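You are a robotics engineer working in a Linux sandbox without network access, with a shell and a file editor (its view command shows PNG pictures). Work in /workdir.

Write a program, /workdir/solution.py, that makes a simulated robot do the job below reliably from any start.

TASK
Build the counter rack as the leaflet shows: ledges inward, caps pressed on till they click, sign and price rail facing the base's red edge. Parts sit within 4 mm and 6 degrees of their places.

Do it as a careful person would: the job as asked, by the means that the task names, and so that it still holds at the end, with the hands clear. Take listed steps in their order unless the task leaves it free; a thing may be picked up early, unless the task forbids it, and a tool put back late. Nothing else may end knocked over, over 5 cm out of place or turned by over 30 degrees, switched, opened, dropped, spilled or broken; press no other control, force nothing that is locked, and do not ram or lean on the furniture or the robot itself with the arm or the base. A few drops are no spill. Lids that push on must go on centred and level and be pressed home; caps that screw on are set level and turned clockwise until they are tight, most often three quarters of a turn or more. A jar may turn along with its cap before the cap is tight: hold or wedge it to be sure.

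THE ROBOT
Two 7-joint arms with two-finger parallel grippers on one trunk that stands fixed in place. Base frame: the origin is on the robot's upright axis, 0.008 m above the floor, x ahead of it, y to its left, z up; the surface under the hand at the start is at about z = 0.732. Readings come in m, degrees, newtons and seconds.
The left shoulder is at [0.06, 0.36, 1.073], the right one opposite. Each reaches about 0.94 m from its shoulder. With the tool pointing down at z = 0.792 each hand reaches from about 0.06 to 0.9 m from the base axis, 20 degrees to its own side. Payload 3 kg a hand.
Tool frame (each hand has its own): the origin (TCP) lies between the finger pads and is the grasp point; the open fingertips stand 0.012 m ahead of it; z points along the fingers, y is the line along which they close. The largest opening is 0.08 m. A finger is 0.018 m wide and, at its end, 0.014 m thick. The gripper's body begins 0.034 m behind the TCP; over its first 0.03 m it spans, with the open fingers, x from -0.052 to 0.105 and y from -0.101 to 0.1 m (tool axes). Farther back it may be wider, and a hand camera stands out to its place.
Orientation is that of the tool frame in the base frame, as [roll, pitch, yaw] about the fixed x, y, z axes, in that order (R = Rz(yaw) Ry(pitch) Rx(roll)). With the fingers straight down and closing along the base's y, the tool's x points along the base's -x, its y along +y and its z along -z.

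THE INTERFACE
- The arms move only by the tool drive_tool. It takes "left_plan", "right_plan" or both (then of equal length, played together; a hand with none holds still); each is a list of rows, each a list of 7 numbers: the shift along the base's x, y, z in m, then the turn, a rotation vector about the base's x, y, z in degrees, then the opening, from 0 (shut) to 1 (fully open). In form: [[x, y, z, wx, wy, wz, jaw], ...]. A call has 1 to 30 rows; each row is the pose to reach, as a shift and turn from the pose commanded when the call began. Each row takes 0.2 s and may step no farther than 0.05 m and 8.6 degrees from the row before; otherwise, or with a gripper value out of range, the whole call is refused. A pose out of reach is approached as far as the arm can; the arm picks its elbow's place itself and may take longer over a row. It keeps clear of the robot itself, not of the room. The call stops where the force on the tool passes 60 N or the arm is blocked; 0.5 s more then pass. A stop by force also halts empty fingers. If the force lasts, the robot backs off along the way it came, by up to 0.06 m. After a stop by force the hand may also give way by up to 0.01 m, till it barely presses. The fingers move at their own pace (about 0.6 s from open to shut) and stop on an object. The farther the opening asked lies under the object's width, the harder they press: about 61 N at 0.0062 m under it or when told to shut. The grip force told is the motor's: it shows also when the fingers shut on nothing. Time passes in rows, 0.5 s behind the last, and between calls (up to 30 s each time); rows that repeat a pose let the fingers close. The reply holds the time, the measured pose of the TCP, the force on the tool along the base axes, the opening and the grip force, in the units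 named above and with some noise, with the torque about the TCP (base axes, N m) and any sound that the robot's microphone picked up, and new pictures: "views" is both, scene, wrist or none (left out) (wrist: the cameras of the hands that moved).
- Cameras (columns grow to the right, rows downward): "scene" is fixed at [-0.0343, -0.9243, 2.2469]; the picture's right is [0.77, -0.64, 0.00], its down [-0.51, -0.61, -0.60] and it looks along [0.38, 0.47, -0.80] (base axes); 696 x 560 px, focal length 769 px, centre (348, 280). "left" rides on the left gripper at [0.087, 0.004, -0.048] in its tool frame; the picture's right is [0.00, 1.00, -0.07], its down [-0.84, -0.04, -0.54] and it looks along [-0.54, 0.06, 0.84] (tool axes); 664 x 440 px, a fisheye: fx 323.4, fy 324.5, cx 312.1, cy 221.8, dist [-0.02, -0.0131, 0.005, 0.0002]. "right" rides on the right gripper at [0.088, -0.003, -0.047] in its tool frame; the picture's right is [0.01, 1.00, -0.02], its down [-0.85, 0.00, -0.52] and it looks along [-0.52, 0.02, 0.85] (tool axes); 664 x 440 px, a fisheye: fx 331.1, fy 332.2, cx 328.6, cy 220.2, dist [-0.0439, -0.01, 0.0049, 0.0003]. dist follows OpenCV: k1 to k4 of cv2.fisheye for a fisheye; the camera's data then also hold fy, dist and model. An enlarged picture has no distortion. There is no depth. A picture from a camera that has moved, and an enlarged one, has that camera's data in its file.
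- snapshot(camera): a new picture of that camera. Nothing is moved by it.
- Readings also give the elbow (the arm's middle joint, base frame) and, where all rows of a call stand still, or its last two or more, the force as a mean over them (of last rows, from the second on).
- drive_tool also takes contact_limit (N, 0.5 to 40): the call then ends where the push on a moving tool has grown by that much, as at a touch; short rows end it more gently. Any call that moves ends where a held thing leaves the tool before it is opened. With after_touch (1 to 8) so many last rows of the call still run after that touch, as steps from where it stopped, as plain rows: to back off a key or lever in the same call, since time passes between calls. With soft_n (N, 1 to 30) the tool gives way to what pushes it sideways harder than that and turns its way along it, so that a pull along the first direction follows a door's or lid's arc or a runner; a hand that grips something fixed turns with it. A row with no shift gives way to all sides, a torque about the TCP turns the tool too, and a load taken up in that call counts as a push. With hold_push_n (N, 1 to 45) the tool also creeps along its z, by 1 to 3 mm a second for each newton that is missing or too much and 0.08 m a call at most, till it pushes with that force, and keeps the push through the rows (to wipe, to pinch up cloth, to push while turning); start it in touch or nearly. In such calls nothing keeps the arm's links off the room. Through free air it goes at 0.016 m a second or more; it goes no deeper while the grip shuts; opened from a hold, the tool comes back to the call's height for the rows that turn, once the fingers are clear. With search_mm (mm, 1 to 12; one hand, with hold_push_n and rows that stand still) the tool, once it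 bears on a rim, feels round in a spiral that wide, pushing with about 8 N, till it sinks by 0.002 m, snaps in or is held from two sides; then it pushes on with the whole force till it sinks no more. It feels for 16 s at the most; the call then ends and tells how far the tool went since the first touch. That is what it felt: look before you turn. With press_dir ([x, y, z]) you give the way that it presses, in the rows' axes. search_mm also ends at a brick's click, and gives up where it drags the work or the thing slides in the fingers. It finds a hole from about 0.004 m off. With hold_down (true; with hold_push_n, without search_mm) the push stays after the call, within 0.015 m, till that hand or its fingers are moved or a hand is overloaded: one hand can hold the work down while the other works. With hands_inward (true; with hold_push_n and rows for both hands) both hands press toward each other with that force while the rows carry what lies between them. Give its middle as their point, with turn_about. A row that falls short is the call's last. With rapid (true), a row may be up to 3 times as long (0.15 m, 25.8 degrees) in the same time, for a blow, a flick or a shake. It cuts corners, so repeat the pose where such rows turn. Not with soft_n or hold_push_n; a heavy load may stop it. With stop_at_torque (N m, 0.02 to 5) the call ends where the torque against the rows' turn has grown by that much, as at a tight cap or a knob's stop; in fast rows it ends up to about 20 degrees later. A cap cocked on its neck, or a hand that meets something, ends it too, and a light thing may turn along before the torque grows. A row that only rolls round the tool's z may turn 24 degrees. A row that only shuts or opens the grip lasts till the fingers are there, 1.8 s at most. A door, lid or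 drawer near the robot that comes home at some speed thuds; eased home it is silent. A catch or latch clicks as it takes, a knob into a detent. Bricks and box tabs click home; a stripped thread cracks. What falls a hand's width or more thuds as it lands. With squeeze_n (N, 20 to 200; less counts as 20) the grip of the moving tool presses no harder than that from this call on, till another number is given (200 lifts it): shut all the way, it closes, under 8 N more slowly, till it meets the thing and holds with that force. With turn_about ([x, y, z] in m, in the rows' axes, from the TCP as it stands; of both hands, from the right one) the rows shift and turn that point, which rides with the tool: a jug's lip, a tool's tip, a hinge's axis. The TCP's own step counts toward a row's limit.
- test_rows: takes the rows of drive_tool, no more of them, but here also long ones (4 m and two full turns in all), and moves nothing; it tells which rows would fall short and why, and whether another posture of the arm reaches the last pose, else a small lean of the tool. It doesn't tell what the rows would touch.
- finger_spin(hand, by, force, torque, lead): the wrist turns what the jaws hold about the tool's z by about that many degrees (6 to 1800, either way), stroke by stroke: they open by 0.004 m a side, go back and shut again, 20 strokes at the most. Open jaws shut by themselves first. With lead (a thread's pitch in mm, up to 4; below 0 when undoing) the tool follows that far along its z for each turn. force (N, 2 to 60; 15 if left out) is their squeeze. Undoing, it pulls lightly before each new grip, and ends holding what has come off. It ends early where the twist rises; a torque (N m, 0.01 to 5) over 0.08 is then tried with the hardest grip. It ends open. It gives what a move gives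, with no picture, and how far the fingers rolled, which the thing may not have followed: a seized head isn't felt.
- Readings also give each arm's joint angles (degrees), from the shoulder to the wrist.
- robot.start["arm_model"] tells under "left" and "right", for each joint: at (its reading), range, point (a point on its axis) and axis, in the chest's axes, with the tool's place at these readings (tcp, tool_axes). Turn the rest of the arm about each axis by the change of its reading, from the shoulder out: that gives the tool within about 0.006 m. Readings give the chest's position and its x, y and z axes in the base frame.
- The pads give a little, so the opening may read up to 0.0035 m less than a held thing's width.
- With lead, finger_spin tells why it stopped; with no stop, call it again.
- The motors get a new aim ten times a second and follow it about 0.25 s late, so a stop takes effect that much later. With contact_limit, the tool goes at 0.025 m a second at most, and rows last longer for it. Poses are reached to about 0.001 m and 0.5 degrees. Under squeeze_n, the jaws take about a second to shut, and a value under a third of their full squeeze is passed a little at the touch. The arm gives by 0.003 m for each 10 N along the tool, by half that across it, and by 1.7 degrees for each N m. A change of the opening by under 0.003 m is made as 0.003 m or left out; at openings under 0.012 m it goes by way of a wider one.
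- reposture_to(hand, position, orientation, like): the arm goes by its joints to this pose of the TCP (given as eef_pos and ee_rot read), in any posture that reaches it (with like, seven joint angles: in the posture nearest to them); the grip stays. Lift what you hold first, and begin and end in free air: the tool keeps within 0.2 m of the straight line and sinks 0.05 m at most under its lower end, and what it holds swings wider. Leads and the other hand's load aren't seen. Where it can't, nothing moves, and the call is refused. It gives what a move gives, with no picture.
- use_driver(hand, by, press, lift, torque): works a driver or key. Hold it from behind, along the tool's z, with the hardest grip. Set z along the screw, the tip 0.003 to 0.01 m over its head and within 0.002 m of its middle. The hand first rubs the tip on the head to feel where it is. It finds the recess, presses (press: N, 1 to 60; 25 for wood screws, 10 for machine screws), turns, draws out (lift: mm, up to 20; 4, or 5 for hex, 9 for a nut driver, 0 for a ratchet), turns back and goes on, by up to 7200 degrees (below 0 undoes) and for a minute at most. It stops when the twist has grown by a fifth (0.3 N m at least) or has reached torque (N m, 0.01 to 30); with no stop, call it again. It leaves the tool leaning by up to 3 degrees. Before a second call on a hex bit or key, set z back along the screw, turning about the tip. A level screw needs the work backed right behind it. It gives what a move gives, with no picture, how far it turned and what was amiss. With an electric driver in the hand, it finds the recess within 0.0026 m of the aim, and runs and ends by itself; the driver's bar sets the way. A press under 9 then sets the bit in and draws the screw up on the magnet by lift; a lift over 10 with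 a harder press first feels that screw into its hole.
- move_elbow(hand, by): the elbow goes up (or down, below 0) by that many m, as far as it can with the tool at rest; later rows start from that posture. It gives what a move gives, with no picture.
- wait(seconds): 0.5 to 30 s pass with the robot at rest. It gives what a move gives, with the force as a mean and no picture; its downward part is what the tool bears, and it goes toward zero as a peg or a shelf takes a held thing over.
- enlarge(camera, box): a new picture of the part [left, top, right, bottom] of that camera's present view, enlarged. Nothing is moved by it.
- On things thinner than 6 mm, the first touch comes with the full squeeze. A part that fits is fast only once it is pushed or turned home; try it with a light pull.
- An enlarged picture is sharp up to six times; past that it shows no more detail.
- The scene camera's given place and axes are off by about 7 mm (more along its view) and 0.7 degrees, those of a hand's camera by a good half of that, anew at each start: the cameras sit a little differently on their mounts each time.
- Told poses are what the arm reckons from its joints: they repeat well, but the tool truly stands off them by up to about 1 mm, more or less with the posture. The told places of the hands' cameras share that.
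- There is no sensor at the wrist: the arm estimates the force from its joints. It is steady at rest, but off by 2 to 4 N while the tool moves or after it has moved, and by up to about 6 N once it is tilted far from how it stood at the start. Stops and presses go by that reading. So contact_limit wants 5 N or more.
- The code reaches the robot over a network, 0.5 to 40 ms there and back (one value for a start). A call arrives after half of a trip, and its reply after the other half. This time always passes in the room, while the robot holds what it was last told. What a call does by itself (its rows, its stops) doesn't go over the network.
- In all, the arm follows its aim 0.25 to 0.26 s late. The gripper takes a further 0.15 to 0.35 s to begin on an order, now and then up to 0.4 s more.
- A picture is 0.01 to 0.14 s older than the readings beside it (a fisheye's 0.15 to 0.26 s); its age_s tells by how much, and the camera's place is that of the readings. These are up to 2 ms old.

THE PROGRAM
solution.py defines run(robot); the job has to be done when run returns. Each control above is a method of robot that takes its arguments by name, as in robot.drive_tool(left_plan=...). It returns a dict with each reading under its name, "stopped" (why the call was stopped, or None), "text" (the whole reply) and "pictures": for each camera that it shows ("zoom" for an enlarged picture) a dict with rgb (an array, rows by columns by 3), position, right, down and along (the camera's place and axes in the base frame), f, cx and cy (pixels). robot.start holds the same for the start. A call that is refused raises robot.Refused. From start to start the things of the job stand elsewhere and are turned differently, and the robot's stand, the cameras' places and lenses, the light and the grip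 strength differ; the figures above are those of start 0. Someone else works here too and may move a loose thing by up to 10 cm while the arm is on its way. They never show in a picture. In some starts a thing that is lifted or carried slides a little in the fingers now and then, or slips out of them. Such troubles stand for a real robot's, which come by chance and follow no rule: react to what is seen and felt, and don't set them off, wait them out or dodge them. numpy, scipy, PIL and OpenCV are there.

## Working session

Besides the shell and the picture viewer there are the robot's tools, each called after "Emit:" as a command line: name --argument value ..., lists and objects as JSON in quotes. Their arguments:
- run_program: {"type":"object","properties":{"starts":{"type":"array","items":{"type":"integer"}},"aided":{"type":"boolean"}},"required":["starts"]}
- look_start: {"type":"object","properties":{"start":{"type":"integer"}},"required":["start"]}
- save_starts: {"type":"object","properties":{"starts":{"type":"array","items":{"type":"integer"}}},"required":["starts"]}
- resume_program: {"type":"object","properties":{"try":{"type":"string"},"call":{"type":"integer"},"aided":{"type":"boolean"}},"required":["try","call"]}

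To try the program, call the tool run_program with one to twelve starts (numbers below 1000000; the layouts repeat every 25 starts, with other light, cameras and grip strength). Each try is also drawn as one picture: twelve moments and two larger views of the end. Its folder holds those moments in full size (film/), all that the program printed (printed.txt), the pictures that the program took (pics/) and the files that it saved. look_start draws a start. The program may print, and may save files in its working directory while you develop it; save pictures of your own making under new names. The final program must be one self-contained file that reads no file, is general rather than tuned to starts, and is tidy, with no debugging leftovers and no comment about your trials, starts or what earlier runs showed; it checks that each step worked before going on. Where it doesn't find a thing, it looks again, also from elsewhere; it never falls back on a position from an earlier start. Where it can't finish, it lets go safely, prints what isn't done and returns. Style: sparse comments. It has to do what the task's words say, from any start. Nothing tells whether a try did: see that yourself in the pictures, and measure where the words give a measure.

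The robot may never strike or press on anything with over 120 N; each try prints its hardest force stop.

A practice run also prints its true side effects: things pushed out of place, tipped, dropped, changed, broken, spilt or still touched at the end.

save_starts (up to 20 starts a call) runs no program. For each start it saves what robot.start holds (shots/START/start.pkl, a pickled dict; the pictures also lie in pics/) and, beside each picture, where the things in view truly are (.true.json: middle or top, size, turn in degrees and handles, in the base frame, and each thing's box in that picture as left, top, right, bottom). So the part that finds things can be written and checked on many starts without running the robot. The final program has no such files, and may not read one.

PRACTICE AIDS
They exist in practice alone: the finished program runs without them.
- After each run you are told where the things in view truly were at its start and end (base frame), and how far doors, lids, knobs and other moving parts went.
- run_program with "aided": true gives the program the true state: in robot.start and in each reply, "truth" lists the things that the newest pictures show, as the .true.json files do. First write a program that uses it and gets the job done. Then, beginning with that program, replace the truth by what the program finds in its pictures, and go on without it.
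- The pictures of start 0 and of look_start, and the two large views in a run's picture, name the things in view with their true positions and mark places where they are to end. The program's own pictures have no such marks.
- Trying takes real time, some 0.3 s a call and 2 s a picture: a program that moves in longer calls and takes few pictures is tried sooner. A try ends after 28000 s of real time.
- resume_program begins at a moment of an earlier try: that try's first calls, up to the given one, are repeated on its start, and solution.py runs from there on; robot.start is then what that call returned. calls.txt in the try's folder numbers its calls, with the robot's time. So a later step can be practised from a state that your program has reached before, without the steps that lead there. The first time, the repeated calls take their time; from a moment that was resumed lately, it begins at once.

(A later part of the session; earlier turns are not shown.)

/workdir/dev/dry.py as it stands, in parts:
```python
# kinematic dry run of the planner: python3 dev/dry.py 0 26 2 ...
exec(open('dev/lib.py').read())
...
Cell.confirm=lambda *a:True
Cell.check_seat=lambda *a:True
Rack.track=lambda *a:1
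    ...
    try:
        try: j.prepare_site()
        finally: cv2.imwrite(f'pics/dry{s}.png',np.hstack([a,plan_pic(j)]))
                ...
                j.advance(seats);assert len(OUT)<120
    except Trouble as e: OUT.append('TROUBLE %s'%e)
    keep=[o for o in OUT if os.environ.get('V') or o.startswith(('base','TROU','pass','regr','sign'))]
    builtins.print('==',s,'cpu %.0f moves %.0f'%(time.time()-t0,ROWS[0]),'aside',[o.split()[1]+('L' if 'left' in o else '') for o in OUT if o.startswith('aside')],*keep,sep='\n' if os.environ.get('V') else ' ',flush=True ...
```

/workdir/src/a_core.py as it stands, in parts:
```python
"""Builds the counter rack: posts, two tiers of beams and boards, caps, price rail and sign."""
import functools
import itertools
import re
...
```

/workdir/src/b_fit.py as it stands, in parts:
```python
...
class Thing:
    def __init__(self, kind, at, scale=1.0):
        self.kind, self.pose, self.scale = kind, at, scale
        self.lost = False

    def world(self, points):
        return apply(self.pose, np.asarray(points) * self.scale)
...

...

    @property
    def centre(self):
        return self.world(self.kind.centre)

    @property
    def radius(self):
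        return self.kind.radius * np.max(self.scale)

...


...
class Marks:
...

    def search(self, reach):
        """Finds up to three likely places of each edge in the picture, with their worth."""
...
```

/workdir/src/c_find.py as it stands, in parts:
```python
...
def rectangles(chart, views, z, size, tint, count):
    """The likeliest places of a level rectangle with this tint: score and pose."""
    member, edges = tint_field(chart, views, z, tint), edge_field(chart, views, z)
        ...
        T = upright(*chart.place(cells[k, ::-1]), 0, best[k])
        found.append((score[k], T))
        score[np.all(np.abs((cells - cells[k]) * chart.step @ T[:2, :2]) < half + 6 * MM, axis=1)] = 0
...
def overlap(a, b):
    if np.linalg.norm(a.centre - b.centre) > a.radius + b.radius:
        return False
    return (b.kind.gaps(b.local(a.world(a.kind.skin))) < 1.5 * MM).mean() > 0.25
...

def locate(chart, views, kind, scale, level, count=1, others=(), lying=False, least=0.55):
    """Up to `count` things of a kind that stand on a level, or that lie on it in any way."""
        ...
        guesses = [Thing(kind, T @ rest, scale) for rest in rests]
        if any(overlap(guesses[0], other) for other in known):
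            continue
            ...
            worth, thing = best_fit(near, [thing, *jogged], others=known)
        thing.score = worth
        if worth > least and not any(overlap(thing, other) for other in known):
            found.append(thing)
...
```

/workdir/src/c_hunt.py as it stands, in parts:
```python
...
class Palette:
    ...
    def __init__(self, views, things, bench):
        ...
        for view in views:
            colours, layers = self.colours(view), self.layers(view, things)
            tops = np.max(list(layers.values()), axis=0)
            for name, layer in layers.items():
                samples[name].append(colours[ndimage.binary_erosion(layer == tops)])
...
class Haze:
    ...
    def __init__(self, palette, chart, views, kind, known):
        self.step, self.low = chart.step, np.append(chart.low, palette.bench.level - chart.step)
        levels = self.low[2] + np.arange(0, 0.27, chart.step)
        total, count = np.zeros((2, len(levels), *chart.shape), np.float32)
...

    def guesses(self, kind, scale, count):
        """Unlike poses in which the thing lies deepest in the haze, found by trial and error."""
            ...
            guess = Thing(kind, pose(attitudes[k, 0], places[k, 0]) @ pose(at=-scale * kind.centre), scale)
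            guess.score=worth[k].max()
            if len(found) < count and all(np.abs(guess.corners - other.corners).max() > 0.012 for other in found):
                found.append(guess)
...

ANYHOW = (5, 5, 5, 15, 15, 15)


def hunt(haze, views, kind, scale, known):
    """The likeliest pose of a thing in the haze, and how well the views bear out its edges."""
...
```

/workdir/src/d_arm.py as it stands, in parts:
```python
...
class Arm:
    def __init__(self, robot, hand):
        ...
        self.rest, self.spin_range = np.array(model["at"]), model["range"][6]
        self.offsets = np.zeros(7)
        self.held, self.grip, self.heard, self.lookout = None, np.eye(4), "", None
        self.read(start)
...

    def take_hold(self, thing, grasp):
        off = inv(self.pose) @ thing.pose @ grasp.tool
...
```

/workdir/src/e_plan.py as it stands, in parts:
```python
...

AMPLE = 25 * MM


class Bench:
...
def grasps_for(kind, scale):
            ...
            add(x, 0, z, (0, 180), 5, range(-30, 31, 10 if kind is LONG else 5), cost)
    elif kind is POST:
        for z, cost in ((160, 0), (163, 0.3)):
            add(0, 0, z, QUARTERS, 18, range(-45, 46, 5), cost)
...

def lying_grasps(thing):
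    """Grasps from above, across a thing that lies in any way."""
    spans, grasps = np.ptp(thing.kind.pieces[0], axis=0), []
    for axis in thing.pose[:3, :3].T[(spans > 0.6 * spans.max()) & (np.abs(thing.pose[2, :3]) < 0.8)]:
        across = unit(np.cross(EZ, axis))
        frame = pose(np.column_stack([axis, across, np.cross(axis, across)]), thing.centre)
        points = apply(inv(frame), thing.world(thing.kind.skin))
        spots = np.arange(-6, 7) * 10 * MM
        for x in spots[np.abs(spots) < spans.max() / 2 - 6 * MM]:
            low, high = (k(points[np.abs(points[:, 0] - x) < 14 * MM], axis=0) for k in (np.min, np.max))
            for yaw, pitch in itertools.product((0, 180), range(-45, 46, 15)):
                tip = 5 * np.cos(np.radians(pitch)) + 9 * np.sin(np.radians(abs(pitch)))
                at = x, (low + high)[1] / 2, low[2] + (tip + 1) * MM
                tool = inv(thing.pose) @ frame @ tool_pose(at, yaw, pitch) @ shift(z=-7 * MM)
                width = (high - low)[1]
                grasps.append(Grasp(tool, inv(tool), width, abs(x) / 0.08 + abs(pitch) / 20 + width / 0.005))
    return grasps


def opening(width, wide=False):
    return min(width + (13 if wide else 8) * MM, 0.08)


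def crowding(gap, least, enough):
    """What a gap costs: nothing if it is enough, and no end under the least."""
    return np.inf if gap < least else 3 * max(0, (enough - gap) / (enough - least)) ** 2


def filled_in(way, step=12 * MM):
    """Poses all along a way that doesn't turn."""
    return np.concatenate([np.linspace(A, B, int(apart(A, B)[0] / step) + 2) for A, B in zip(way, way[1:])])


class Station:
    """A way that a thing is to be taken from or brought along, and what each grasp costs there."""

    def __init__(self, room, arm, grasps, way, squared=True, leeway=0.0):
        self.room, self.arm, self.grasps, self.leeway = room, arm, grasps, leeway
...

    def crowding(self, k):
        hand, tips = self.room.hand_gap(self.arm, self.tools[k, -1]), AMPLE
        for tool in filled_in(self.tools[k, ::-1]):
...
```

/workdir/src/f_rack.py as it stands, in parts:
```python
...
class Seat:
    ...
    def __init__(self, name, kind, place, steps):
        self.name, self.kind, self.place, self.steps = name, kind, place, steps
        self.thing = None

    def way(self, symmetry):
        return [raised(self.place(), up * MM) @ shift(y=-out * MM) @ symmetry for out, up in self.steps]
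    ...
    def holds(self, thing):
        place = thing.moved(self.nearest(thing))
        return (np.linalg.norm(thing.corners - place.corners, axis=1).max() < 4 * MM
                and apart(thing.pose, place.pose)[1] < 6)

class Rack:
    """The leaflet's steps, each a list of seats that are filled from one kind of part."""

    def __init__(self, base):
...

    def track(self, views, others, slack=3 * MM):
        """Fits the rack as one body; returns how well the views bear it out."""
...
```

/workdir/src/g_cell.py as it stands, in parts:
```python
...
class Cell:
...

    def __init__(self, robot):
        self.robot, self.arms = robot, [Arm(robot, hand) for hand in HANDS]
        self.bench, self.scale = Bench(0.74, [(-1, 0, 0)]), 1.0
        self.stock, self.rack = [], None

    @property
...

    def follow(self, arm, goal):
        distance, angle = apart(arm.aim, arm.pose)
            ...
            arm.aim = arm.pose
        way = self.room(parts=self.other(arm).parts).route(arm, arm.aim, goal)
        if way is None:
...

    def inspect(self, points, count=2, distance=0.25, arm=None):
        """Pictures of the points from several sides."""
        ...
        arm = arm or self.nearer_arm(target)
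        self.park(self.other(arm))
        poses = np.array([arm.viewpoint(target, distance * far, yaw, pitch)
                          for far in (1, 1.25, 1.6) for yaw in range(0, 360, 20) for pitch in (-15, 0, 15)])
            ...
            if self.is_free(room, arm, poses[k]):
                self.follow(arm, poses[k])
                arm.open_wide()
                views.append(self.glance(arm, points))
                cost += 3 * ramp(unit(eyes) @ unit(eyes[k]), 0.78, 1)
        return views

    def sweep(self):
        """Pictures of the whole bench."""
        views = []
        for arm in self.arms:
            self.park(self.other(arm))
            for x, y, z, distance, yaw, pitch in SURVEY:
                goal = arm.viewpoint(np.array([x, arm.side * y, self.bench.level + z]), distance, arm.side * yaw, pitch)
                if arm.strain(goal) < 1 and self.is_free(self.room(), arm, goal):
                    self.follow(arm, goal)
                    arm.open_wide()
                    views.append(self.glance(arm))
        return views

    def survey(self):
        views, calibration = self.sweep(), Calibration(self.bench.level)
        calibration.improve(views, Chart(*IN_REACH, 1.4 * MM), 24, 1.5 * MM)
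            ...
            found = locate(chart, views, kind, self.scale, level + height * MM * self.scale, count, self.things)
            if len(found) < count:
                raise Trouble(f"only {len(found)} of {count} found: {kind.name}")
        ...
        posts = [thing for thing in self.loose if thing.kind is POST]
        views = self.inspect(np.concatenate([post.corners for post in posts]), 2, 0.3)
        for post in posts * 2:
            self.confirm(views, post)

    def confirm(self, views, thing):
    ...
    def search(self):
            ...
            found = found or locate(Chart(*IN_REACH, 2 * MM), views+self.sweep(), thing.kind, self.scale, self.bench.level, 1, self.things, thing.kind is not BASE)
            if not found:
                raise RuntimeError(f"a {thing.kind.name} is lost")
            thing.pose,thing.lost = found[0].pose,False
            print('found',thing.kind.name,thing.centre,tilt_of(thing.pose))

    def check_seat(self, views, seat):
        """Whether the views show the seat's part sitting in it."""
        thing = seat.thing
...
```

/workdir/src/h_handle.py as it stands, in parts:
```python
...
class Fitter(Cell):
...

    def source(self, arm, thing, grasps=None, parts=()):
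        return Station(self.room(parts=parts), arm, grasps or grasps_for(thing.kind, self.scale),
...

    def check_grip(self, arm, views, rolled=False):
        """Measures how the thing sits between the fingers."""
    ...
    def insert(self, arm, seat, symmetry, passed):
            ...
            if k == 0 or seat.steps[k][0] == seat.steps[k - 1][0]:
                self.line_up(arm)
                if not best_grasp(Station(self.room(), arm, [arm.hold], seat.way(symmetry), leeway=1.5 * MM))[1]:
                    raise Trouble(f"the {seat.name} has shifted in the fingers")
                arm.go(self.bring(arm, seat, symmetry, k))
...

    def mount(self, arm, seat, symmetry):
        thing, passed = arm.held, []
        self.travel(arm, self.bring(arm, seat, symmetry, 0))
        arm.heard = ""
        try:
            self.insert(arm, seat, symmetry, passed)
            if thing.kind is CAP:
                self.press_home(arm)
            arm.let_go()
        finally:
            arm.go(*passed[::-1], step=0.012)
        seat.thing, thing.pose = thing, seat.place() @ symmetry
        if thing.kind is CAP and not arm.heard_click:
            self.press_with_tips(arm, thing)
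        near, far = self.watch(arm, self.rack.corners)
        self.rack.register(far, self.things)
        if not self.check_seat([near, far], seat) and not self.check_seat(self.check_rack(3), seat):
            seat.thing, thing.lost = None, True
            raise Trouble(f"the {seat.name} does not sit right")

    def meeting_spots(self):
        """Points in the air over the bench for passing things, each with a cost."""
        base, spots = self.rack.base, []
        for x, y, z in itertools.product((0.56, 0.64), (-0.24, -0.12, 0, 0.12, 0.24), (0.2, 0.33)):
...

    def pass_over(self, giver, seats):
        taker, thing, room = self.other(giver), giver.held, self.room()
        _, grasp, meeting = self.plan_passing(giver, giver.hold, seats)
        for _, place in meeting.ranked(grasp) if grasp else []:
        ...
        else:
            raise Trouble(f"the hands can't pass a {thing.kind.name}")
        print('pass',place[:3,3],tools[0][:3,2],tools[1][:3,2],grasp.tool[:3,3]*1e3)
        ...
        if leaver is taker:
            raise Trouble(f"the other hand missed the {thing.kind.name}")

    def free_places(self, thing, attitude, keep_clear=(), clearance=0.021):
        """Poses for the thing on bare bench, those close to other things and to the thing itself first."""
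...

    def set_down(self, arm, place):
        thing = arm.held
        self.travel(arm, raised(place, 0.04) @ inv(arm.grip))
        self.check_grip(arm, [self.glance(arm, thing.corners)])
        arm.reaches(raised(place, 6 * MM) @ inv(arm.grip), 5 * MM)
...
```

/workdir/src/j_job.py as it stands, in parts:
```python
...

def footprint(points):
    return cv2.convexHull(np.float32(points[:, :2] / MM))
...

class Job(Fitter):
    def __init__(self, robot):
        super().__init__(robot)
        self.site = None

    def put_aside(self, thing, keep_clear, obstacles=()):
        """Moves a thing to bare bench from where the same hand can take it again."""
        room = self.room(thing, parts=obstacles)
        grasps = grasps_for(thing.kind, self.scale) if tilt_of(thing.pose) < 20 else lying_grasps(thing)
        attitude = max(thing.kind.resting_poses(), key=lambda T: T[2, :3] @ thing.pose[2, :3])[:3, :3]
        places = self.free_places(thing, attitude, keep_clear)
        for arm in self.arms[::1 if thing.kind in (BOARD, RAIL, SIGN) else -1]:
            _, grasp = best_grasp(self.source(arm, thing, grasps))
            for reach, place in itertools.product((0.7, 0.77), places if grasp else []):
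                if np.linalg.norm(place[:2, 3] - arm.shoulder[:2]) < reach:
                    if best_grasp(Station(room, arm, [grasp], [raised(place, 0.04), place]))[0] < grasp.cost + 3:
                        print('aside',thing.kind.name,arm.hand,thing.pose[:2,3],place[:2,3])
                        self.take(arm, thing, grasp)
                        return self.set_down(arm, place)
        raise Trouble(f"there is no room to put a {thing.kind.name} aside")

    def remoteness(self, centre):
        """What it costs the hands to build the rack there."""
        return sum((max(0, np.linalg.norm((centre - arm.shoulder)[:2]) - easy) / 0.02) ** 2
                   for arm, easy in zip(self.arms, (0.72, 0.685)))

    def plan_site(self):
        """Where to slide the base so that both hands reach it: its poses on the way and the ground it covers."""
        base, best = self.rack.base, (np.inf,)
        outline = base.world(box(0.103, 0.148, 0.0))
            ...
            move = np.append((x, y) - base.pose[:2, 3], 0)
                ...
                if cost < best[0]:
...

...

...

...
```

```bash
cd /workdir && cp -r src src_bak1 && mv src_bak1 data/ && cat > /tmp/e.py <<'EOF'
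exec(open('dev/ed.py').read())
# --- things, seats
sub('b_fit.py','''        self.lost = False

    def world''','''        self.lost, self.taken_from = False, at

    def world''')
cut('f_rack.py','''        return (np.linalg.norm(thing.corners - place.corners''','''

class Rack''','''        return np.linalg.norm(thing.centre - place.centre) < 3.5 * MM and apart(thing.pose, place.pose)[1] < 6
''')
# --- planning
cut('e_plan.py','def lying_grasps','def opening','''def lying_grasps(thing):
    """Grasps from above, across a thing that lies in any way."""
    spans, axes, grasps = np.ptp(thing.kind.pieces[0], axis=0), thing.pose[:3, :3].T, []
    for axis in axes[(spans > 0.6 * spans.max()) & (np.abs(axes[:, 2]) < 0.9)]:
        level = unit(np.cross(EZ, axis))
        own = max([*axes, *-axes], key=lambda other: other @ level)
        for across in [level] if own @ level > 0.995 else [level, own]:
            frame = inv(thing.pose) @ pose(np.column_stack([axis, across, np.cross(axis, across)]), thing.centre)
            pieces = [apply(inv(frame), piece * thing.scale) for piece in thing.kind.pieces]
            for x, lift in itertools.product(np.arange(-8, 9) * 12 * MM, (1.1 * MM, 6.2 * MM, 9 * MM)):
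                near = [piece for piece in pieces if piece[:, 0].min() - 0.014 < x < piece[:, 0].max() + 0.014]
                if abs(x) > spans.max() * thing.scale / 2 - 5 * MM:
                    continue
                tips = np.concatenate(near)[:, 2].min() + lift
                _, y, z = np.concatenate([piece for piece in near if piece[:, 2].max() > tips - MM] or near).T
                bite, width = min(z[y < y.min() + MM].max(), z[y > y.max() - MM].max()) - tips, np.ptp(y)
                for yaw, pitch in itertools.product((0, 180), range(-45, 46, 15)):
                    cos, sin = np.abs(turn(EZ, pitch)[:2, 0])
                    at = x, y.min() + width / 2, tips + (5 * cos + 9 * sin) * MM
                    tool = frame @ tool_pose(at, yaw, pitch) @ shift(z=-7 * MM)
                    cost = abs(x) / 0.08 + 2 * sin + (own @ across < 0.98) + crowding(bite - 2 * MM * sin, 1.5 * MM, 9 * MM)
                    if cost < np.inf and width < 0.074:
                        grasps.append(Grasp(tool, inv(tool), width, cost))
    return grasps


def all_grasps(thing):
    return grasps_for(thing.kind, thing.scale) + (lying_grasps(thing) if tilt_of(thing.pose) > 8 else [])


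def hover(thing, grasp, by):
    """The tool's pose so far above a grasp, in line with the faces that it grips."""
    across = thing.pose[:3, :3] @ grasp.grip[1, :3]
    return pose(at=by * unit(EZ - across[2] * across)) @ thing.pose @ grasp.tool


''')
cut('e_plan.py','class Station','''    def crowding(self, k):
        hand, tips''','''def carrying(grasps, way):
    """For each grasp, the tool's poses that bring the thing along a way."""
    return np.array(way)[None] @ inv([grasp.grip for grasp in grasps])[:, None]


class Station:
    """The tool's way to a place for each grasp, and what each grasp costs there."""

    def __init__(self, room, arm, grasps, tools, leeway=0.0):
        self.room, self.arm, self.grasps, self.tools, self.leeway = room, arm, grasps, np.array(tools), leeway
        strain = arm.strain(self.tools).reshape(len(grasps), -1).max(1)
        self.effort = np.where(strain < 0.95 + 30 * leeway, 2 * strain ** 3, np.inf)
        for miss in arm.misses:
            self.effort += MISSED * np.all(np.abs(self.tools[:, -1] - miss) < (0.2, 0.2, 0.2, 0.015), axis=(1, 2))
        self.crowding = functools.cache(self.crowding)

''')
sub('e_plan.py','AMPLE = 25 * MM\n','AMPLE = 25 * MM\nMISSED = 3\n')
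sub('d_arm.py','''        self.offsets = np.zeros(7)
        self.held''','''        self.offsets, self.misses = np.zeros(7), []
        self.held''')
# --- handling
cut('h_handle.py','    def source(','    def check_grip','''    def source(self, arm, thing, grasps, room=None):
        tools = [[hover(thing, grasp, by) for by in (0.04, 0)] for grasp in grasps]
        return Station(room or self.room(), arm, grasps, tools)

    def targets(self, arm, grasps, seats, leeway=0.0):
        room = self.room()
        return [(Station(room, arm, grasps, carrying(grasps, seat.way(symmetry)), leeway), seat, symmetry)
                for seat in seats for symmetry in seat.kind.symmetries]

    def seize(self, arm, thing, grasp):
        """Shuts the fingers on the thing, after a last look at it."""
        expected = thing.pose
        with arm.attempt(hover(thing, grasp, 0)):
            self.travel(arm, hover(thing, grasp, 0.04))
            if not self.confirm([self.glance(arm, thing.corners)], thing):
                thing.lost = True
                raise Trouble(f"a {thing.kind.name} is not where it was")
            if apart(thing.pose, expected)[1] > 10:
                raise Trouble(f"a {thing.kind.name} stands another way round")
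            roomy = self.room().finger_gap(hover(thing, grasp, 2 * MM), opening(grasp.width, True)) > 2.9 * MM
            arm.jaw = opening(grasp.width, roomy)
            arm.go(hover(thing, grasp, 0.024))
            arm.trim(0.7 * MM)
            if arm.reaches(hover(thing, grasp, 0), 5 * MM):
                arm.set_jaw(0.0)
                print('   width %.1f %.1f'%(arm.width*1e3,grasp.width*1e3))
                if max(MM, 0.6 * grasp.width - 3 * MM) < arm.width < grasp.width + 4.5 * MM:
                    return
                arm.set_jaw(opening(max(grasp.width, arm.width)))
            thing.lost = True
            arm.go(hover(thing, grasp, 0.04))
            raise Trouble(f"the fingers missed a {thing.kind.name}")

    def take(self, arm, thing, grasp):
        print('take',thing.kind.name,arm.hand,thing.centre,round(tilt_of(thing.pose)),grasp.tool[:3,3]*1e3,grasp.tool[:3,2])
        self.seize(arm, thing, grasp)
        thing.taken_from = thing.pose
        lift = (hover(thing, grasp, 0.035) - hover(thing, grasp, 0))[:3, 3]
        arm.take_hold(thing, grasp)
        # A leaning grip swings the thing's foot aside, and its stand with it: bring both back first.
        swung = (thing.pose - thing.taken_from)[:3, 3] * (1, 1, 0)
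        if np.linalg.norm(swung) > 3 * MM:
            arm.go(pose(at=-swung) @ arm.aim, step=5 * MM)
        arm.go(pose(at=lift) @ arm.aim, step=8 * MM)
        if tilt_of(thing.taken_from) > 8:
            self.check_grip(arm, [self.glance(arm, thing.corners)], rolled=True)

''')
sub('h_handle.py','''Station(self.room(), arm, [arm.hold], seat.way(symmetry), leeway=1.5 * MM))[1]:''','''Station(self.room(), arm, [arm.hold], tools, 1.5 * MM))[1]:''')
sub('h_handle.py','''                self.line_up(arm)
''','''                self.line_up(arm)
                tools = carrying([arm.hold], seat.way(symmetry))
''')
cut('h_handle.py','    def mount(','    def meeting_spots','''    def mount(self, arm, seat, symmetry):
        thing, passed = arm.held, []
        print('mount',seat.name,arm.hand)
        with arm.attempt(self.bring(arm, seat, symmetry, -1)):
            self.travel(arm, self.bring(arm, seat, symmetry, 0))
            arm.heard = ""
            try:
                self.insert(arm, seat, symmetry, passed)
                if thing.kind is CAP:
                    self.press_home(arm)
                arm.let_go()
                seat.thing, thing.pose = thing, seat.place() @ symmetry
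            finally:
                arm.go(*passed[::-1], step=0.012)
        if thing.kind is CAP and not arm.heard_click:
            self.press_with_tips(arm, thing)
        seat.clicked = arm.heard_click
        near, far = self.watch(arm, self.rack.corners)
        self.rack.register(far, self.things)
        if not self.check_seat([near, far], seat):
            raise Trouble(f"the {seat.name} may not sit right")

''')
sub('f_rack.py','''        self.thing = None

    def way''','''        self.thing, self.clicked = None, False

    def way''')
sub('d_arm.py','''    def take_hold(''','''    @contextlib.contextmanager
    def attempt(self, tool):
        """Remembers the pose if what is tried there fails, so that the next plan differs."""
        try:
            yield
        except Trouble:
            self.misses.append(tool)
            raise

    def take_hold(''')
sub('a_core.py','import functools\n','import contextlib\nimport functools\n')
cut('h_handle.py','    def free_places','    def set_down','''    def free_places(self, thing, attitude, clearance):
        """Poses for the thing on bare bench, those close to other things and to the thing itself first."""
        chart = Chart(*IN_REACH, 2 * MM)
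        free = np.ones(chart.shape, np.uint8)
        for points in [*self.reserved, *(other.corners for other in self.besides(thing))]:
            cv2.fillConvexPoly(free, cv2.convexHull(np.int32(chart.pixel(points).round())), 0)
        space = ndimage.distance_transform_edt(np.pad(free, 1))[1:-1, 1:-1] * chart.step
        space = np.float32(np.minimum(space, self.bench.margin(chart.xy)))
        spots, places, costs = chart.xy[::4, ::4], [], []
        spots = spots[space[::4, ::4] >= min(clearance, space[::4, ::4].max())]
        for yaw in range(0, 360, 15):
            T = turn(EZ, yaw) @ pose(attitude)
            outline = thing.moved(T).world(np.vstack([thing.kind.skin[::25], thing.kind.corners]))
            gaps = sample(space, chart.pixel(spots[:, None] + outline[:, :2]))
            cost = 6 * gaps.mean(1) + np.linalg.norm(spots - thing.pose[:2, 3], axis=1) + 3e-4 * apart(T, thing.pose)[1]
            places += [pose(T[:3, :3], (*spot, self.bench.level - outline[:, 2].min())) for spot in spots[gaps.min(1) > clearance]]
            costs += list(cost[gaps.min(1) > clearance])
        return np.reshape(places, (-1, 4, 4))[np.argsort(costs)]

    def handy_places(self, arm, thing, hold, attitude, clearances=(0.021,)):
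        """The free places where the hand can set the thing down, and take it again once the rack stands."""
        room = self.room(thing, parts=self.planned)
        for clearance in clearances:
            places = self.free_places(thing, attitude, clearance)
            tools = np.stack([raised(places, 0.04), places], axis=1) @ inv(hold.grip)
            reach = np.linalg.norm(places[:, :2, 3] - arm.shoulder[:2], axis=1)
            easy = np.flatnonzero((reach < 0.77) & (arm.strain(tools[:, 1]) < 0.9))
            if len(easy):
                bare = Station(Room([], self.bench), arm, [hold], tools[easy[:1]], 2 * MM).crowding(0)
                for k in sorted(easy[::len(easy) // 3000 + 1], key=lambda k: reach[k] > 0.7) if bare < np.inf else []:
                    if best_grasp(Station(room, arm, [hold], tools[[k]], 2 * MM * (bare > 0)))[0] < hold.cost + bare + 3:
                        yield places[k]

''')
sub('h_handle.py','''        self.travel(arm, raised(place, 0.04) @ inv(arm.grip))
        self.check''','''        print('set down',thing.kind.name,place[:2,3],round(tilt_of(place)))
        with arm.attempt(place @ inv(arm.grip)):
            self.travel(arm, raised(place, 0.04) @ inv(arm.grip))
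        self.check''')
sub('h_handle.py','''    def source(self, arm, thing, grasps, room''','''    def __init__(self, robot):
        super().__init__(robot)
        self.reserved, self.planned = [], []

    def source(self, arm, thing, grasps, room''')
EOF
python3 /tmp/e.py; grep -n "sign" runs/016_start26/printed.txt | head -5; sed -n '/^93[6-9] /p;/^94[0-6] /p' runs/016_start26/trace.txt | cut -c1-150
```

```text
280:[929/181] sign left [0.94 0.37] [-70.8    1.93  67.97] [ 0.33 -0.28 -0.9 ]
281:[938/182]    confirm sign 0.92 [-0.33  0.04] 0.14
289:[969/188]    seated sign 0.93 [0.06 0.15 1.14] [ 3.6   0.07 -0.34]
291:[982/191]    seated sign 0.95 [0.1  0.6  0.67] [ 3.76 -0.09 -0.29]
292:[982/191] TROUBLE the sign does not sit right
936 drive_tool 1287.4 drive left [0.9097, 0.3093, 0.8723] [2.8, 1.2, 2.1] 0.0797 
937 wait 1288.4 glance left [0.9095, 0.3096, 0.8722] [2.9, 1.3, 2.1] 0.0797 
939 drive_tool 1289.8 drive left [0.9097, 0.3095, 0.8563] [2.3, 1.0, 0.6] 0.0164 
940 drive_tool 1290.5 drive left [0.9087, 0.3098, 0.8564] [2.5, 1.1, 1.1] 0.0164 
941 drive_tool 1292.0 drive left [0.9092, 0.3101, 0.8321] [2.6, 0.2, 1.0] 0.0164 
942 drive_tool 1293.1 drive left [0.9089, 0.3102, 0.8343] [2.4, 1.6, 3.9] 0.0029 
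943 drive_tool 1295.0 drive left [0.9088, 0.3102, 0.8668] [2.6, 0.7, -1.0] 0.0027 
944 drive_tool 1296.6 drive left [0.9087, 0.3099, 0.9465] [2.6, 1.1, 0.8] 0.0027 
945 drive_tool 1300.0 drive left [0.802, 0.2106, 0.9829] [2.9, -0.2, 0.9] 0.0027 
946 drive_tool 1303.3 drive left [0.6949, 0.1124, 1.0201] [2.5, -0.6, -1.7] 0.0027 
```

```bash
cd /workdir && cat > /tmp/e.py <<'EOF'
exec(open('dev/ed.py').read())
# --- finding
cut('c_find.py','def locate(','''        if any(overlap(guesses[0]''','''def locate(chart, views, kind, scale, level, count=1, others=(), least=0.55):
    """Up to `count` things of a kind that stand upright on a level."""
    main = kind.pieces[0] * scale
    size, rest = np.ptp(main, axis=0)[:2], shift(*-main.mean(0)[:2], level)
    yaws = QUARTERS[::1 if np.ptp(size) < MM else 2]
    found, tries = [], 0
    for T in rectangles(chart, views, level + main[:, 2].max(), size, kind.tint, count + 20):
        known = [*others, *found]
        guesses = [Thing(kind, T @ turn(EZ, yaw) @ rest, scale) for yaw in yaws[:len(yaws) // len(kind.symmetries)]]
''')
sub('c_find.py','''        found.append((score[k], T))''','''        found.append(T)''')
sub('c_find.py','''level rectangle with this tint: score and pose."""''','''level rectangle with this tint."""''')
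sub('c_find.py','''        thing.score = worth\n''','')
cut('c_hunt.py','def hunt(',None,'''def hunt(haze, views, thing, known, hints=()):
    """The likeliest pose of a thing in the haze, and how well the views bear it out."""
    kind = thing.kind
    guesses = haze.guesses(kind, thing.scale, 8)
    guesses += [hint for hint in map(thing.moved, hints) if haze.depth(hint) > haze.depth(guesses[0]) - 0.5]
    views = best_views(views, guesses[0], known)
    _, best = best_fit(views, guesses, ANYHOW, known, 6 * MM)
    for _ in range(2):
        rolled = [best.turned(kind.length, roll) for roll in (-40, -20, 20, 40)]
        slid = [best.moved(best.pose @ pose(at=by * MM * kind.length)) for by in (-14, -7, 7, 14)]
        _, best = best_fit(views, [*lookalikes(best), *rolled, *slid, *at_rest(best, haze.level)], ANYHOW, known)
    guesses = lookalikes(best)
    worth, best = best_fit(views, [guess for guess in guesses if faces_right(views, guess, known) >= 0] or guesses, ANYHOW, known)
    print('   hunt',kind.name,'%.2f %.2f'%(worth,haze.depth(best)),best.centre,round(tilt_of(best.pose)),'low %.1f'%(1e3*(best.corners[:,2].min()-haze.level)))
    return worth * (haze.depth(best) > -0.3), best
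''')
sub('c_hunt.py','''ANYHOW = (''','''def at_rest(thing, level):
    """The poses in which the thing, if it is that low, would lie on a level in much the same place."""
    found = []
    axes = thing.pose[:3, :3].T
    heading = min(axes, key=lambda axis: abs(axis[2])) if thing.kind is CAP else thing.kind.length @ axes
    for rest, yaw in itertools.product(thing.kind.resting_poses(), QUARTERS if thing.kind is CAP else (0, 180)):
        T = upright(*thing.middle[:2], level, yaw + np.degrees(np.arctan2(heading[1], heading[0])))
        found.append(thing.moved(T @ pose(rest[:3, :3], rest[:3, 3] * thing.scale)))
    return [guess for guess in found if abs(guess.centre[2] - thing.centre[2]) < 0.012]


ANYHOW = (''')
sub('b_fit.py','''    @property
    def radius''','''    @property
    def middle(self):
        return self.world(self.kind.pieces[0].mean(0))

    @property
    def radius''')
sub('c_hunt.py','''            guess.score=worth[k].max()\n''','')
sub('c_hunt.py','''    def guesses(self''','''    def depth(self, thing):
        return self.at(thing.world(0.95 * thing.kind.skin + 0.05 * thing.kind.centre)).mean()

    def guesses(self''')
sub('c_hunt.py','''        self.step, self.low = chart.step, np.append(chart.low, palette.bench.level - chart.step)
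''','''        self.step, self.level = chart.step, palette.bench.level
        self.low = np.append(chart.low, self.level - chart.step)
''')
sub('c_hunt.py','''self.layers(view, things)
        tops = np.max(list(layers.values()), axis=0)
        wanted''','''self.layers(view, [*things, *view.blockers])
        tops = np.max(list(layers.values()), axis=0)
        wanted''')
# --- cell
sub('g_cell.py','self.stock, self.rack = [], None','self.stock, self.rack, self.palette = [], None, None\n        self.sweeps = itertools.cycle(((0, 0), (-0.02, 12), (0.01, -12)))')
sub('g_cell.py','''                views.append(self.glance(arm, points))
                cost +=''','''                views.append(self.glance(arm, points))
                views[-1].blockers = [arm.held.moved(arm.held.pose)] if arm.held else []
                cost +=''')
cut('g_cell.py','    def inspect(','''        self.park(self.other(arm))
        poses =''','''    def inspect(self, points, count, distance, parts=()):
        """Pictures of the points from several sides."""
        target, room, views = (points.min(0) + points.max(0)) / 2, self.room(parts=parts), []
        arm = self.nearer_arm(target)
''')
sub('g_cell.py','''                self.follow(arm, poses[k])
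''','''                self.follow(arm, poses[k], parts)
''')
sub('g_cell.py','def follow(self, arm, goal):','def follow(self, arm, goal, parts=()):')
sub('g_cell.py','self.room(parts=self.other(arm).parts).route','self.room(parts=[*parts, *self.other(arm).parts]).route')
cut('g_cell.py','    def sweep(','    def survey','''    def sweep(self):
        """Pictures of the whole bench, from other places each time."""
        views, (back, turned) = [], next(self.sweeps)
        for arm in self.arms:
            self.park(self.other(arm))
            for x, y, z, distance, yaw, pitch in SURVEY:
                target = np.array([x + back, arm.side * y, self.bench.level + z])
                goal = arm.viewpoint(target, distance, arm.side * yaw + turned, pitch)
                if arm.strain(goal) < 1 and self.is_free(self.room(), arm, goal):
                    self.follow(arm, goal)
                    arm.open_wide()
                    views.append(self.glance(arm))
        return views

''')
cut('g_cell.py','''            if len(found) < count:''','''            if kind is POST:
                middle''','''            if not found:
                raise Trouble(f"no {kind.name} is in sight")
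            self.stock += found
            for _ in range(count - len(found)):
                self.stock.append(found[0].moved(found[0].pose))
                self.stock[-1].lost = True
''')
sub('g_cell.py','''        views = self.inspect(np.concatenate([post.corners for post in posts]), 2, 0.3)
        for post in posts * 2:
            self.confirm(views, post)
''','''        close = self.inspect(np.concatenate([post.corners for post in posts]), 2, 0.3)
        for post in posts * 2:
            self.confirm(close, post)
        self.palette = Palette(views, self.things, self.bench)
''')
cut('g_cell.py','    def search(',None,'''    def shows(self, views, thing):
        """Whether the views would show enough of the thing to judge it."""
        points = thing.world(thing.kind.skin[::len(thing.kind.skin) // 40])
        shares = [in_sight(view, points, self.besides(thing), -0.5 * MM).mean() for view in views]
        return sum(share for share in shares if share > 0.4) > 1.2

    def search(self, thing):
        """Looks for a lost thing where it was last, then all over the bench, and checks on the things round it."""
        spot = np.append(thing.centre[:2], self.bench.level + 0.07)
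        views = self.inspect(spot + box(0.17, 0.17, 0.07), 4, 0.34)
        if not self.recognise(views, thing, Chart(spot - 0.3, spot + 0.3, 3 * MM)):
            if not self.recognise(views + self.sweep(), thing, Chart(*IN_REACH, 4 * MM)):
                raise Trouble(f"a {thing.kind.name} is nowhere to be seen")
        for other in self.loose:
            if other is not thing and self.shows(views, other):
                other.lost = not self.confirm(views, other)

    def recognise(self, views, thing, chart):
        """Finds the thing in the views and makes sure of it from close by."""
        riders = self.rack.things if thing is self.rack.base else [thing]
        known = self.besides(*riders)
        seats = [seat for seat in self.rack.open_seats() if seat.kind is thing.kind]
        hints = [thing.pose, thing.taken_from, *(seat.place() for seat in seats)]
        worth, seen = hunt(Haze(self.palette, chart, views, thing.kind, known), views, thing, known, hints)
        if worth < 0.3:
            return False
        parts = [rider.moved(seen.pose @ inv(thing.pose) @ rider.pose) for rider in riders]
        points = np.concatenate([seen.corners + offset for offset in box(0.012, 0.012, 0.0)])
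        close = self.inspect(points, 3, 0.19 + seen.radius / 2, parts)
        chart = Chart(points.min(0) - 0.06, points.max(0) + 0.06, 2 * MM)
        haze = Haze(self.palette, chart, close + best_views(views, seen, known, 3), thing.kind, known)
        worth, seen = hunt(haze, close + views, thing, known, [seen.pose, *hints])
        if worth < CLEAR:
            return False
        if thing is self.rack.base:
            seen.pose = upright(*seen.pose[:2, 3], self.bench.level, yaw_of(seen.pose))
        motion, thing.lost = seen.pose @ inv(thing.pose), False
        for rider in riders:
            rider.pose = motion @ rider.pose
        for seat in seats:
            if seat.kind is not CAP and seat.holds(thing):
                seat.thing, thing.pose = thing, seat.nearest(thing)
        return True

    def check_seat(self, views, seat):
        """Whether the views show the seat's part sitting in it."""
        thing, others = seat.thing, self.besides(seat.thing)
        leans = (-3.5, 0, 3.5) if thing.kind is SIGN else [0]
        guesses = [thing.moved(thing.frame(z=13) @ turn(EX, lean) @ inv(thing.frame(z=13)) @ thing.pose) for lean in leans]
        worth, seen = best_fit(views, guesses, (2, 2, 2, 1.5, 1.5, 1.5), others)
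        D=inv(seat.nearest(seen))@seen.pose;print('   seated',seat.name,round(worth,2),D[:3,3]*1e3,np.degrees(rotvec(D[:3,:3])),round(faces_right(views, seen, others),2))
        return worth >= CLEAR and seat.holds(seen) and faces_right(views, seen, others) >= 0

    def check_rack(self, count):
        """Looks the rack over, refits it and gives up the parts that don't sit in their seats."""
        views = self.inspect(self.rack.corners, count, 0.3)
        before=self.rack.base.pose
        worth = self.rack.track(views, self.things, 8 * MM)
        print('   rack',round(worth,2),(self.rack.base.pose-before)[:2,3]*1e3,round(apart(self.rack.base.pose,before)[1],2))
        if worth < CLEAR:
            self.rack.base.lost = True
            raise Trouble("the rack is not where it was")
        self.rack.take_up_play(views, self.things)
        for seat in self.rack.seats[::-1]:
            if seat.thing and not seat.clicked and self.shows(views, seat.thing) and not self.check_seat(views, seat):
                if self.rack.bears_nothing(seat):
                    seat.thing.lost, seat.thing = True, None
                    raise Trouble(f"the {seat.name} does not sit right")
''')
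sub('f_rack.py','''    def track(self''','''    def bears_nothing(self, seat):
        """Whether no later step rests on the seat's part."""
        step = next(k for k, step in enumerate(self.steps) if seat in step)
        return seat.kind in (CAP, SIGN) or not any(later.thing for later in sum(self.steps[step + 1:], []))

    def track(self''')
# --- job
cut('j_job.py','class Job(','    def remoteness','''class Job(Fitter):
    def __init__(self, robot):
        super().__init__(robot)
        self.sited, self.doubtful = False, False

    def strays(self):
        """The loose things that have tumbled or lie on the rack, the topmost first."""
        base = footprint(self.rack.base.corners)
        found = [thing for thing in self.loose if tilt_of(thing.pose) > 8 or cross(footprint(thing.corners), base)]
        return sorted(found, key=lambda thing: -thing.centre[2])

    def covers_others(self, thing):
        return any(cross(footprint(thing.corners), footprint(other.corners))
                   for other in [self.rack.base, *self.loose] if other is not thing)

    def places_aside(self, arm, thing, hold):
        for rest in sorted(thing.kind.resting_poses(), key=lambda T: -T[2, :3] @ thing.pose[2, :3])[:3]:
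            yield from self.handy_places(arm, thing, hold, rest[:3, :3])

    def set_down_somewhere(self, arm, places):
        """Sets the held thing down at the first of the places that it has a way to; False if there is none."""
        room, tried = self.room(), []
        for place in places:
            if all(np.any(np.greater(apart(place, other), (0.03, 20))) for other in tried):
                if room.route(arm, arm.aim, raised(place, 0.04) @ inv(arm.grip)):
                    self.set_down(arm, place)
                    return True
                tried.append(place)
            if len(tried) > 12:
                break
        return False

    def take_away(self, thing):
        """Takes a thing that is in the way, if a hand can and has room to put it aside."""
        for arm in self.arms[::1 if thing.kind in (BOARD, RAIL, SIGN) else -1]:
            _, grasp = best_grasp(self.source(arm, thing, all_grasps(thing)))
            if grasp and next(self.places_aside(arm, thing, grasp), None) is not None:
                self.take(arm, thing, grasp)
                return True
        return False

''')
sub('j_job.py','''self.source(arm, base, grasps), Station(room, arm, grasps, way))''','''self.source(arm, base, grasps), Station(room, arm, grasps, carrying(grasps, way)))''')
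sub('j_job.py','''        self.check_rack()

    def prepare''','''        self.check_rack(2)

    def prepare''')
cut('j_job.py','    def prepare_site',None,'''    def prepare_site(self):
        """Clears the base's way and the space round it, and then slides it within reach of both hands."""
        base = self.rack.base
        way, ground = self.plan_site()
        self.planned = finished_rack(base.moved(way[-1])).things[:-2]
        self.reserved = [self.planned[0].world(box(0.11, 0.17, 0.0)), *ground]
        print('base',base.pose[:2,3],[T[:2,3] for T in way[1:]],round(self.remoteness(way[-1][:3,3]),1))
        for thing in self.strays() + sorted(self.loose, key=lambda thing: (-thing.radius, thing.centre[1])):
            in_way = any(cross(footprint(thing.corners), footprint(points)) for points in ground)
            if (in_way or self.shut_in(thing)) and self.take_away(thing):
                return
            if in_way:
                raise Trouble(f"a {thing.kind.name} can't be cleared out of the base's way")
        self.slide_base(way)
        self.sited, self.reserved = apart(base.pose, way[-1])[0] < 0.012, self.reserved[:1]

    def shut_in(self, thing):
        """Whether the rack would stand too close to the thing to take it."""
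        if np.linalg.norm(thing.centre - self.planned[0].centre) > 0.35:
            return False
        arm, grasps = self.nearer_arm(thing.centre), all_grasps(thing)
        now, later = (best_grasp(self.source(arm, thing, grasps, self.room(self.rack.base, parts=parts)))[0]
                      for parts in ([], self.planned))
        return later > now + 1.2

    def fetch(self, seats):
        """Takes the next part, after any that has strayed."""
        for thing in self.strays():
            if thing.kind is seats[0].kind and (plan := self.choose([thing], seats)):
                break
            if self.covers_others(thing) and self.take_away(thing):
                return
        else:
            plan = self.choose([thing for thing in self.loose if thing.kind is seats[0].kind], seats)
        if not plan:
            raise Trouble(f"no hand can take a {seats[0].kind.name}")
        arm, thing, grasp, seats = plan
        self.take(arm, thing, grasp)
        self.deliver(arm, seats)

    def choose(self, things, seats):
        """Which part to take, and how: arm, thing, grasp and the seats that it is meant for."""
        plans, grasps = {}, all_grasps(things[0]) if len(things) == 1 else grasps_for(seats[0].kind, self.scale)
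        for arm in self.arms:
            sources = [self.source(arm, thing, grasps) for thing in things]
            for target, seat, _ in self.targets(arm, grasps, seats):
                for i, source in enumerate(sources):
                    cost, grasp = best_grasp(target, source)
                    if cost < plans.get((i, seats.index(seat)), [np.inf])[0]:
                        plans[i, seats.index(seat)] = cost, arm, things[i], grasp, [seat]
        costs = [[plans.get((i, j), [99])[0] for j in range(len(seats))] for i in range(len(things))]
        print('   costs',np.round(costs,1).tolist())
        chosen = [plans[pair] for pair in zip(*linear_sum_assignment(costs)) if pair in plans and plans[pair][0] < 9]
        if chosen:
            return min(chosen, key=lambda plan: np.linalg.norm(plan[2].centre - plan[1].shoulder))[1:]
        plans = [(*self.plan_detour(arm, thing, seats), seats) for arm in self.arms for thing in things]
        cost, *plan = min(plans, key=first)
        return plan if cost < np.inf else None

    def plan_detour(self, arm, thing, seats):
        """Cost and way to take a thing that has to change its grip before it can be mounted."""
        best = np.inf, arm, thing, None
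        source = self.source(arm, thing, all_grasps(thing))
        for _ in range(25):
            cost, grasp = best_grasp(source)
            if cost >= best[0]:
                break
            cost += 0 if from_above(grasp) else min(self.plan_passing(arm, grasp, seats)[0], 30)
            best = min(best, (cost, arm, thing, grasp), key=first)
            source.shun(hover(thing, grasp, 0), np.inf)
        return best

    def deliver(self, arm, seats):
        """Mounts the held thing, or changes the grip on it, or puts it aside if it isn't due."""
        thing = arm.held
        if self.sited and seats and thing.kind is seats[0].kind:
            cost, seat, symmetry = min(((best_grasp(target)[0], seat, symmetry) for target, seat, symmetry
                                        in self.targets(arm, [arm.hold], seats, 1.2 * MM)), key=first)
            if cost < 3 * MISSED + 1:
                return self.mount(arm, seat, symmetry)
            if from_above(arm.hold) and self.set_down_somewhere(arm, self.places_to_regrip(arm, seats)):
                return
            if self.pass_over(arm, seats):
                return
        if not self.set_down_somewhere(arm, self.places_aside(arm, thing, arm.hold)):
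            raise Trouble(f"there is no room to put a {thing.kind.name} down")

    def places_to_regrip(self, arm, seats):
        """Places to stand the held thing on, from which a hand can take it straight to a seat."""
        thing, grasps = arm.held, grasps_for(arm.held.kind, self.scale)
        targets = [target for taker in self.arms for target, _, _ in self.targets(taker, grasps, seats)]
        targets, tried = [target for target in targets if best_grasp(target)[1]], []
        for place in self.handy_places(arm, thing, arm.hold, np.eye(3), (0.06, 0.035, 0.021)):
            if all(np.any(np.greater(apart(place, other), (0.03, 40))) for other in tried):
                tried.append(place)
                stood = thing.moved(place)
                sources = {taker: self.source(taker, stood, grasps, self.room(parts=[stood])) for taker in self.arms}
                if any(best_grasp(target, sources[target.arm])[0] < min(best_grasp(target)[0] + 2, 8.5) for target in targets):
                    yield place

    def step(self):
        """Does what the state of the work calls for next."""
        holder = next((arm for arm in self.arms if arm.held), None)
        for arm in self.arms:
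            if not arm.held and not arm.jaw:
                arm.let_go()
        if not self.palette:
            self.survey()
        elif self.lost:
            self.search(max(self.lost, key=lambda thing: thing.radius))
        elif self.doubtful:
            self.check_rack(4 if self.rack.things[1:] else 2)
            self.doubtful = False
            if self.sited and not self.rack.things[1:]:
                self.sited = apart(self.rack.base.pose, self.planned[0].pose)[0] < 0.015
        elif holder:
            self.deliver(holder, self.rack.open_seats())
        elif not self.sited:
            self.prepare_site()
        else:
            self.fetch(self.rack.open_seats())

    def build(self):
        """Works till the rack is complete and looked over, or till it makes no more headway."""
        headway, patience = 0, PATIENCE
        while patience > 0:
            patience -= 1
            try:
                if self.palette and not self.rack.open_seats() and not self.lost:
                    self.check_rack(4)
                    return True
                self.step()
            except Exception as trouble:
                print(f"Setback: {trouble}")
                if not isinstance(trouble,Trouble): print(__import__('traceback').format_exc()[-900:])
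                self.doubtful, patience = bool(self.palette), patience - 2
            if self.rack and len(self.rack.things) + self.sited > headway:
                headway, patience = len(self.rack.things) + self.sited, PATIENCE
        return False

    def withdraw(self):
        for arm in sorted(self.arms, key=lambda arm: not arm.held):
            try:
                if arm.held:
                    self.deliver(arm, [])
                elif not arm.jaw:
                    arm.let_go()
                self.park(arm)
            except (Trouble, self.robot.Refused) as trouble:
                print(f"Setback: {trouble}")


def run(robot):
    job = Job(robot)
    done = job.build()
    job.withdraw()
    if done:
        print("The rack is built.")
    elif job.rack:
        print("Not done:", ", ".join(seat.name for seat in job.rack.seats if not seat.thing) or "the last check")
    else:
        print("Not done: the whole rack, as its parts were not found")
''')
sub('j_job.py','''def footprint(points):''','''PATIENCE = 50


def footprint(points):''')
sub('e_plan.py','''        for miss in arm.misses:
            self.effort += MISSED * np.all(np.abs(self.tools[:, -1] - miss) < (0.2, 0.2, 0.2, 0.015), axis=(1, 2))
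        self.crowding = functools.cache(self.crowding)
''','''        for miss in arm.misses:
            self.shun(miss, MISSED)
        self.crowding = functools.cache(self.crowding)

    def shun(self, tool, cost):
        """Adds a cost to the grasps that end near this pose."""
        self.effort[np.all(np.abs(self.tools[:, -1] - tool) < (0.2, 0.2, 0.2, 0.015), axis=(1, 2))] += cost
''')
sub('e_plan.py','''def hover(''','''def from_above(grasp):
    """Whether a hand with this grasp can stand the thing upright."""
    return grasp.grip[2, 2] < -0.6 and abs(grasp.grip[1, 2]) < 0.4


def hover(''')
sub('h_handle.py','''            raise Trouble(f"the hands can't pass a {thing.kind.name}")''','''            return False''')
sub('h_handle.py','''            raise Trouble(f"the other hand missed the {thing.kind.name}")
''','''            raise Trouble(f"the other hand missed the {thing.kind.name}")
        return True
''')
sub('h_handle.py','''    def pass_over(self, giver, seats):
''','''    def pass_over(self, giver, seats):
        """Passes the held thing to the other hand; False if the hands have no way to meet."""
''')
# --- dry harness
cut('dev/dry.py',"        try: j.prepare_site()","    except Trouble as e",'''        j.palette=1;n=0
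        while j.rack.open_seats() and not (j.sited and os.environ.get('SITE')):
            was=j.sited;j.step();n+=1;assert n<90
            if j.sited and not was: cv2.imwrite(f'pics/dry{s}.png',np.hstack([a,plan_pic(j)]));aside=[o.split()[1]+('L' if 'left' in o else '') for o in OUT if o.startswith('take')];OUT[:]=[o for o in OUT if o.startswith('base')][-1:]
''')
sub('dev/dry.py',"[o.split()[1]+('L' if 'left' in o else '') for o in OUT if o.startswith('aside')]","aside")
sub('dev/dry.py',"'regr','sign'","'set down'")
sub('dev/dry.py',"Cell.check_seat=","Cell.shows=Cell.check_seat=")
EOF
python3 /tmp/e.py && sh mk.sh && export OMP_NUM_THREADS=1 && (python3 dev/dry.py 0 26 2 3 4 5 > /tmp/a.txt 2>&1 & python3 dev/dry.py 6 7 8 9 10 11 > /tmp/b.txt 2>&1; wait; cat /tmp/a.txt /tmp/b.txt | cut -c1-260)
```

```text
== 0 cpu 33 moves 745 aside ['long', 'long', 'short', 'short', 'cap'] base [ 0.76 -0.06] [array([ 0.65, -0.05]), array([ 0.65, -0.05])] 0.0
== 26 cpu 109 moves 812 aside ['long', 'long', 'short', 'long', 'short', 'cap', 'cap', 'cap', 'cap'] base [0.76 0.09] [array([ 0.67, -0.03]), array([ 0.67, -0.03])] 0.0
== 2 cpu 41 moves 767 aside ['long', 'long', 'short', 'short', 'short', 'cap', 'cap'] base [0.75 0.04] [array([ 0.65, -0.  ]), array([ 0.65, -0.  ])] 0.0
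== 3 cpu 43 moves 727 aside ['long', 'long', 'long', 'short', 'short'] base [0.78 0.05] [array([0.64, 0.03]), array([0.64, 0.03])] 0.1
== 4 cpu 28 moves 339 aside ['long', 'long', 'short', 'short', 'short', 'cap'] base [0.76 0.05] [array([0.64, 0.01]), array([0.64, 0.01])] 0.0 TROUBLE the right arm has no clear way
== 5 cpu 34 moves 758 aside ['long', 'long', 'short', 'short', 'cap', 'cap'] base [0.81 0.09] [array([0.64, 0.05]), array([0.64, 0.05])] 1.2
== 6 cpu 64 moves 773 aside ['long', 'long', 'long', 'short', 'short', 'short', 'cap'] base [0.75 0.03] [array([0.64, 0.01]), array([0.64, 0.01])] 0.0
== 7 cpu 32 moves 715 aside ['long', 'long', 'short', 'cap'] base [ 0.79 -0.03] [array([ 0.66, -0.02]), array([ 0.66, -0.02])] 0.0
== 8 cpu 32 moves 699 aside ['long', 'long', 'short', 'short'] base [ 0.78 -0.03] [array([ 0.66, -0.03]), array([ 0.66, -0.03])] 0.0
== 9 cpu 39 moves 738 aside ['long', 'long', 'long', 'short', 'short'] base [ 0.75 -0.01] [array([ 0.65, -0.01]), array([ 0.65, -0.01])] 0.0
== 10 cpu 46 moves 725 aside ['long', 'long', 'short', 'short'] base [ 0.76 -0.04] [array([ 0.65, -0.01]), array([ 0.65, -0.01])] 0.0
== 11 cpu 37 moves 761 aside ['long', 'long', 'short', 'cap', 'cap', 'short', 'cap'] base [ 0.77 -0.05] [array([ 0.65, -0.05]), array([ 0.65, -0.05])] 0.0
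```

```bash
cd /workdir && export OMP_NUM_THREADS=1 && V=1 python3 dev/dry.py 4 2>&1 | tail -6 | cut -c1-200; python3 -c "
import cv2,numpy as np
cv2.imwrite('pics/m1.png',np.vstack([cv2.imread(f'pics/dry{s}.png') for s in (4,26,6)]))"
```

```text
take short beam right [ 0.6  -0.49  0.75] 0 [-40.53   0.    28.6 ] [-0.42  0.   -0.91]
mount lower left beam right
   costs [[4.9], [4.6], [6.6]]
take short beam right [ 0.69 -0.52  0.75] 0 [-46.06   0.    28.31] [-0.5   0.   -0.87]
mount lower right beam right
TROUBLE the right arm has no clear way
```

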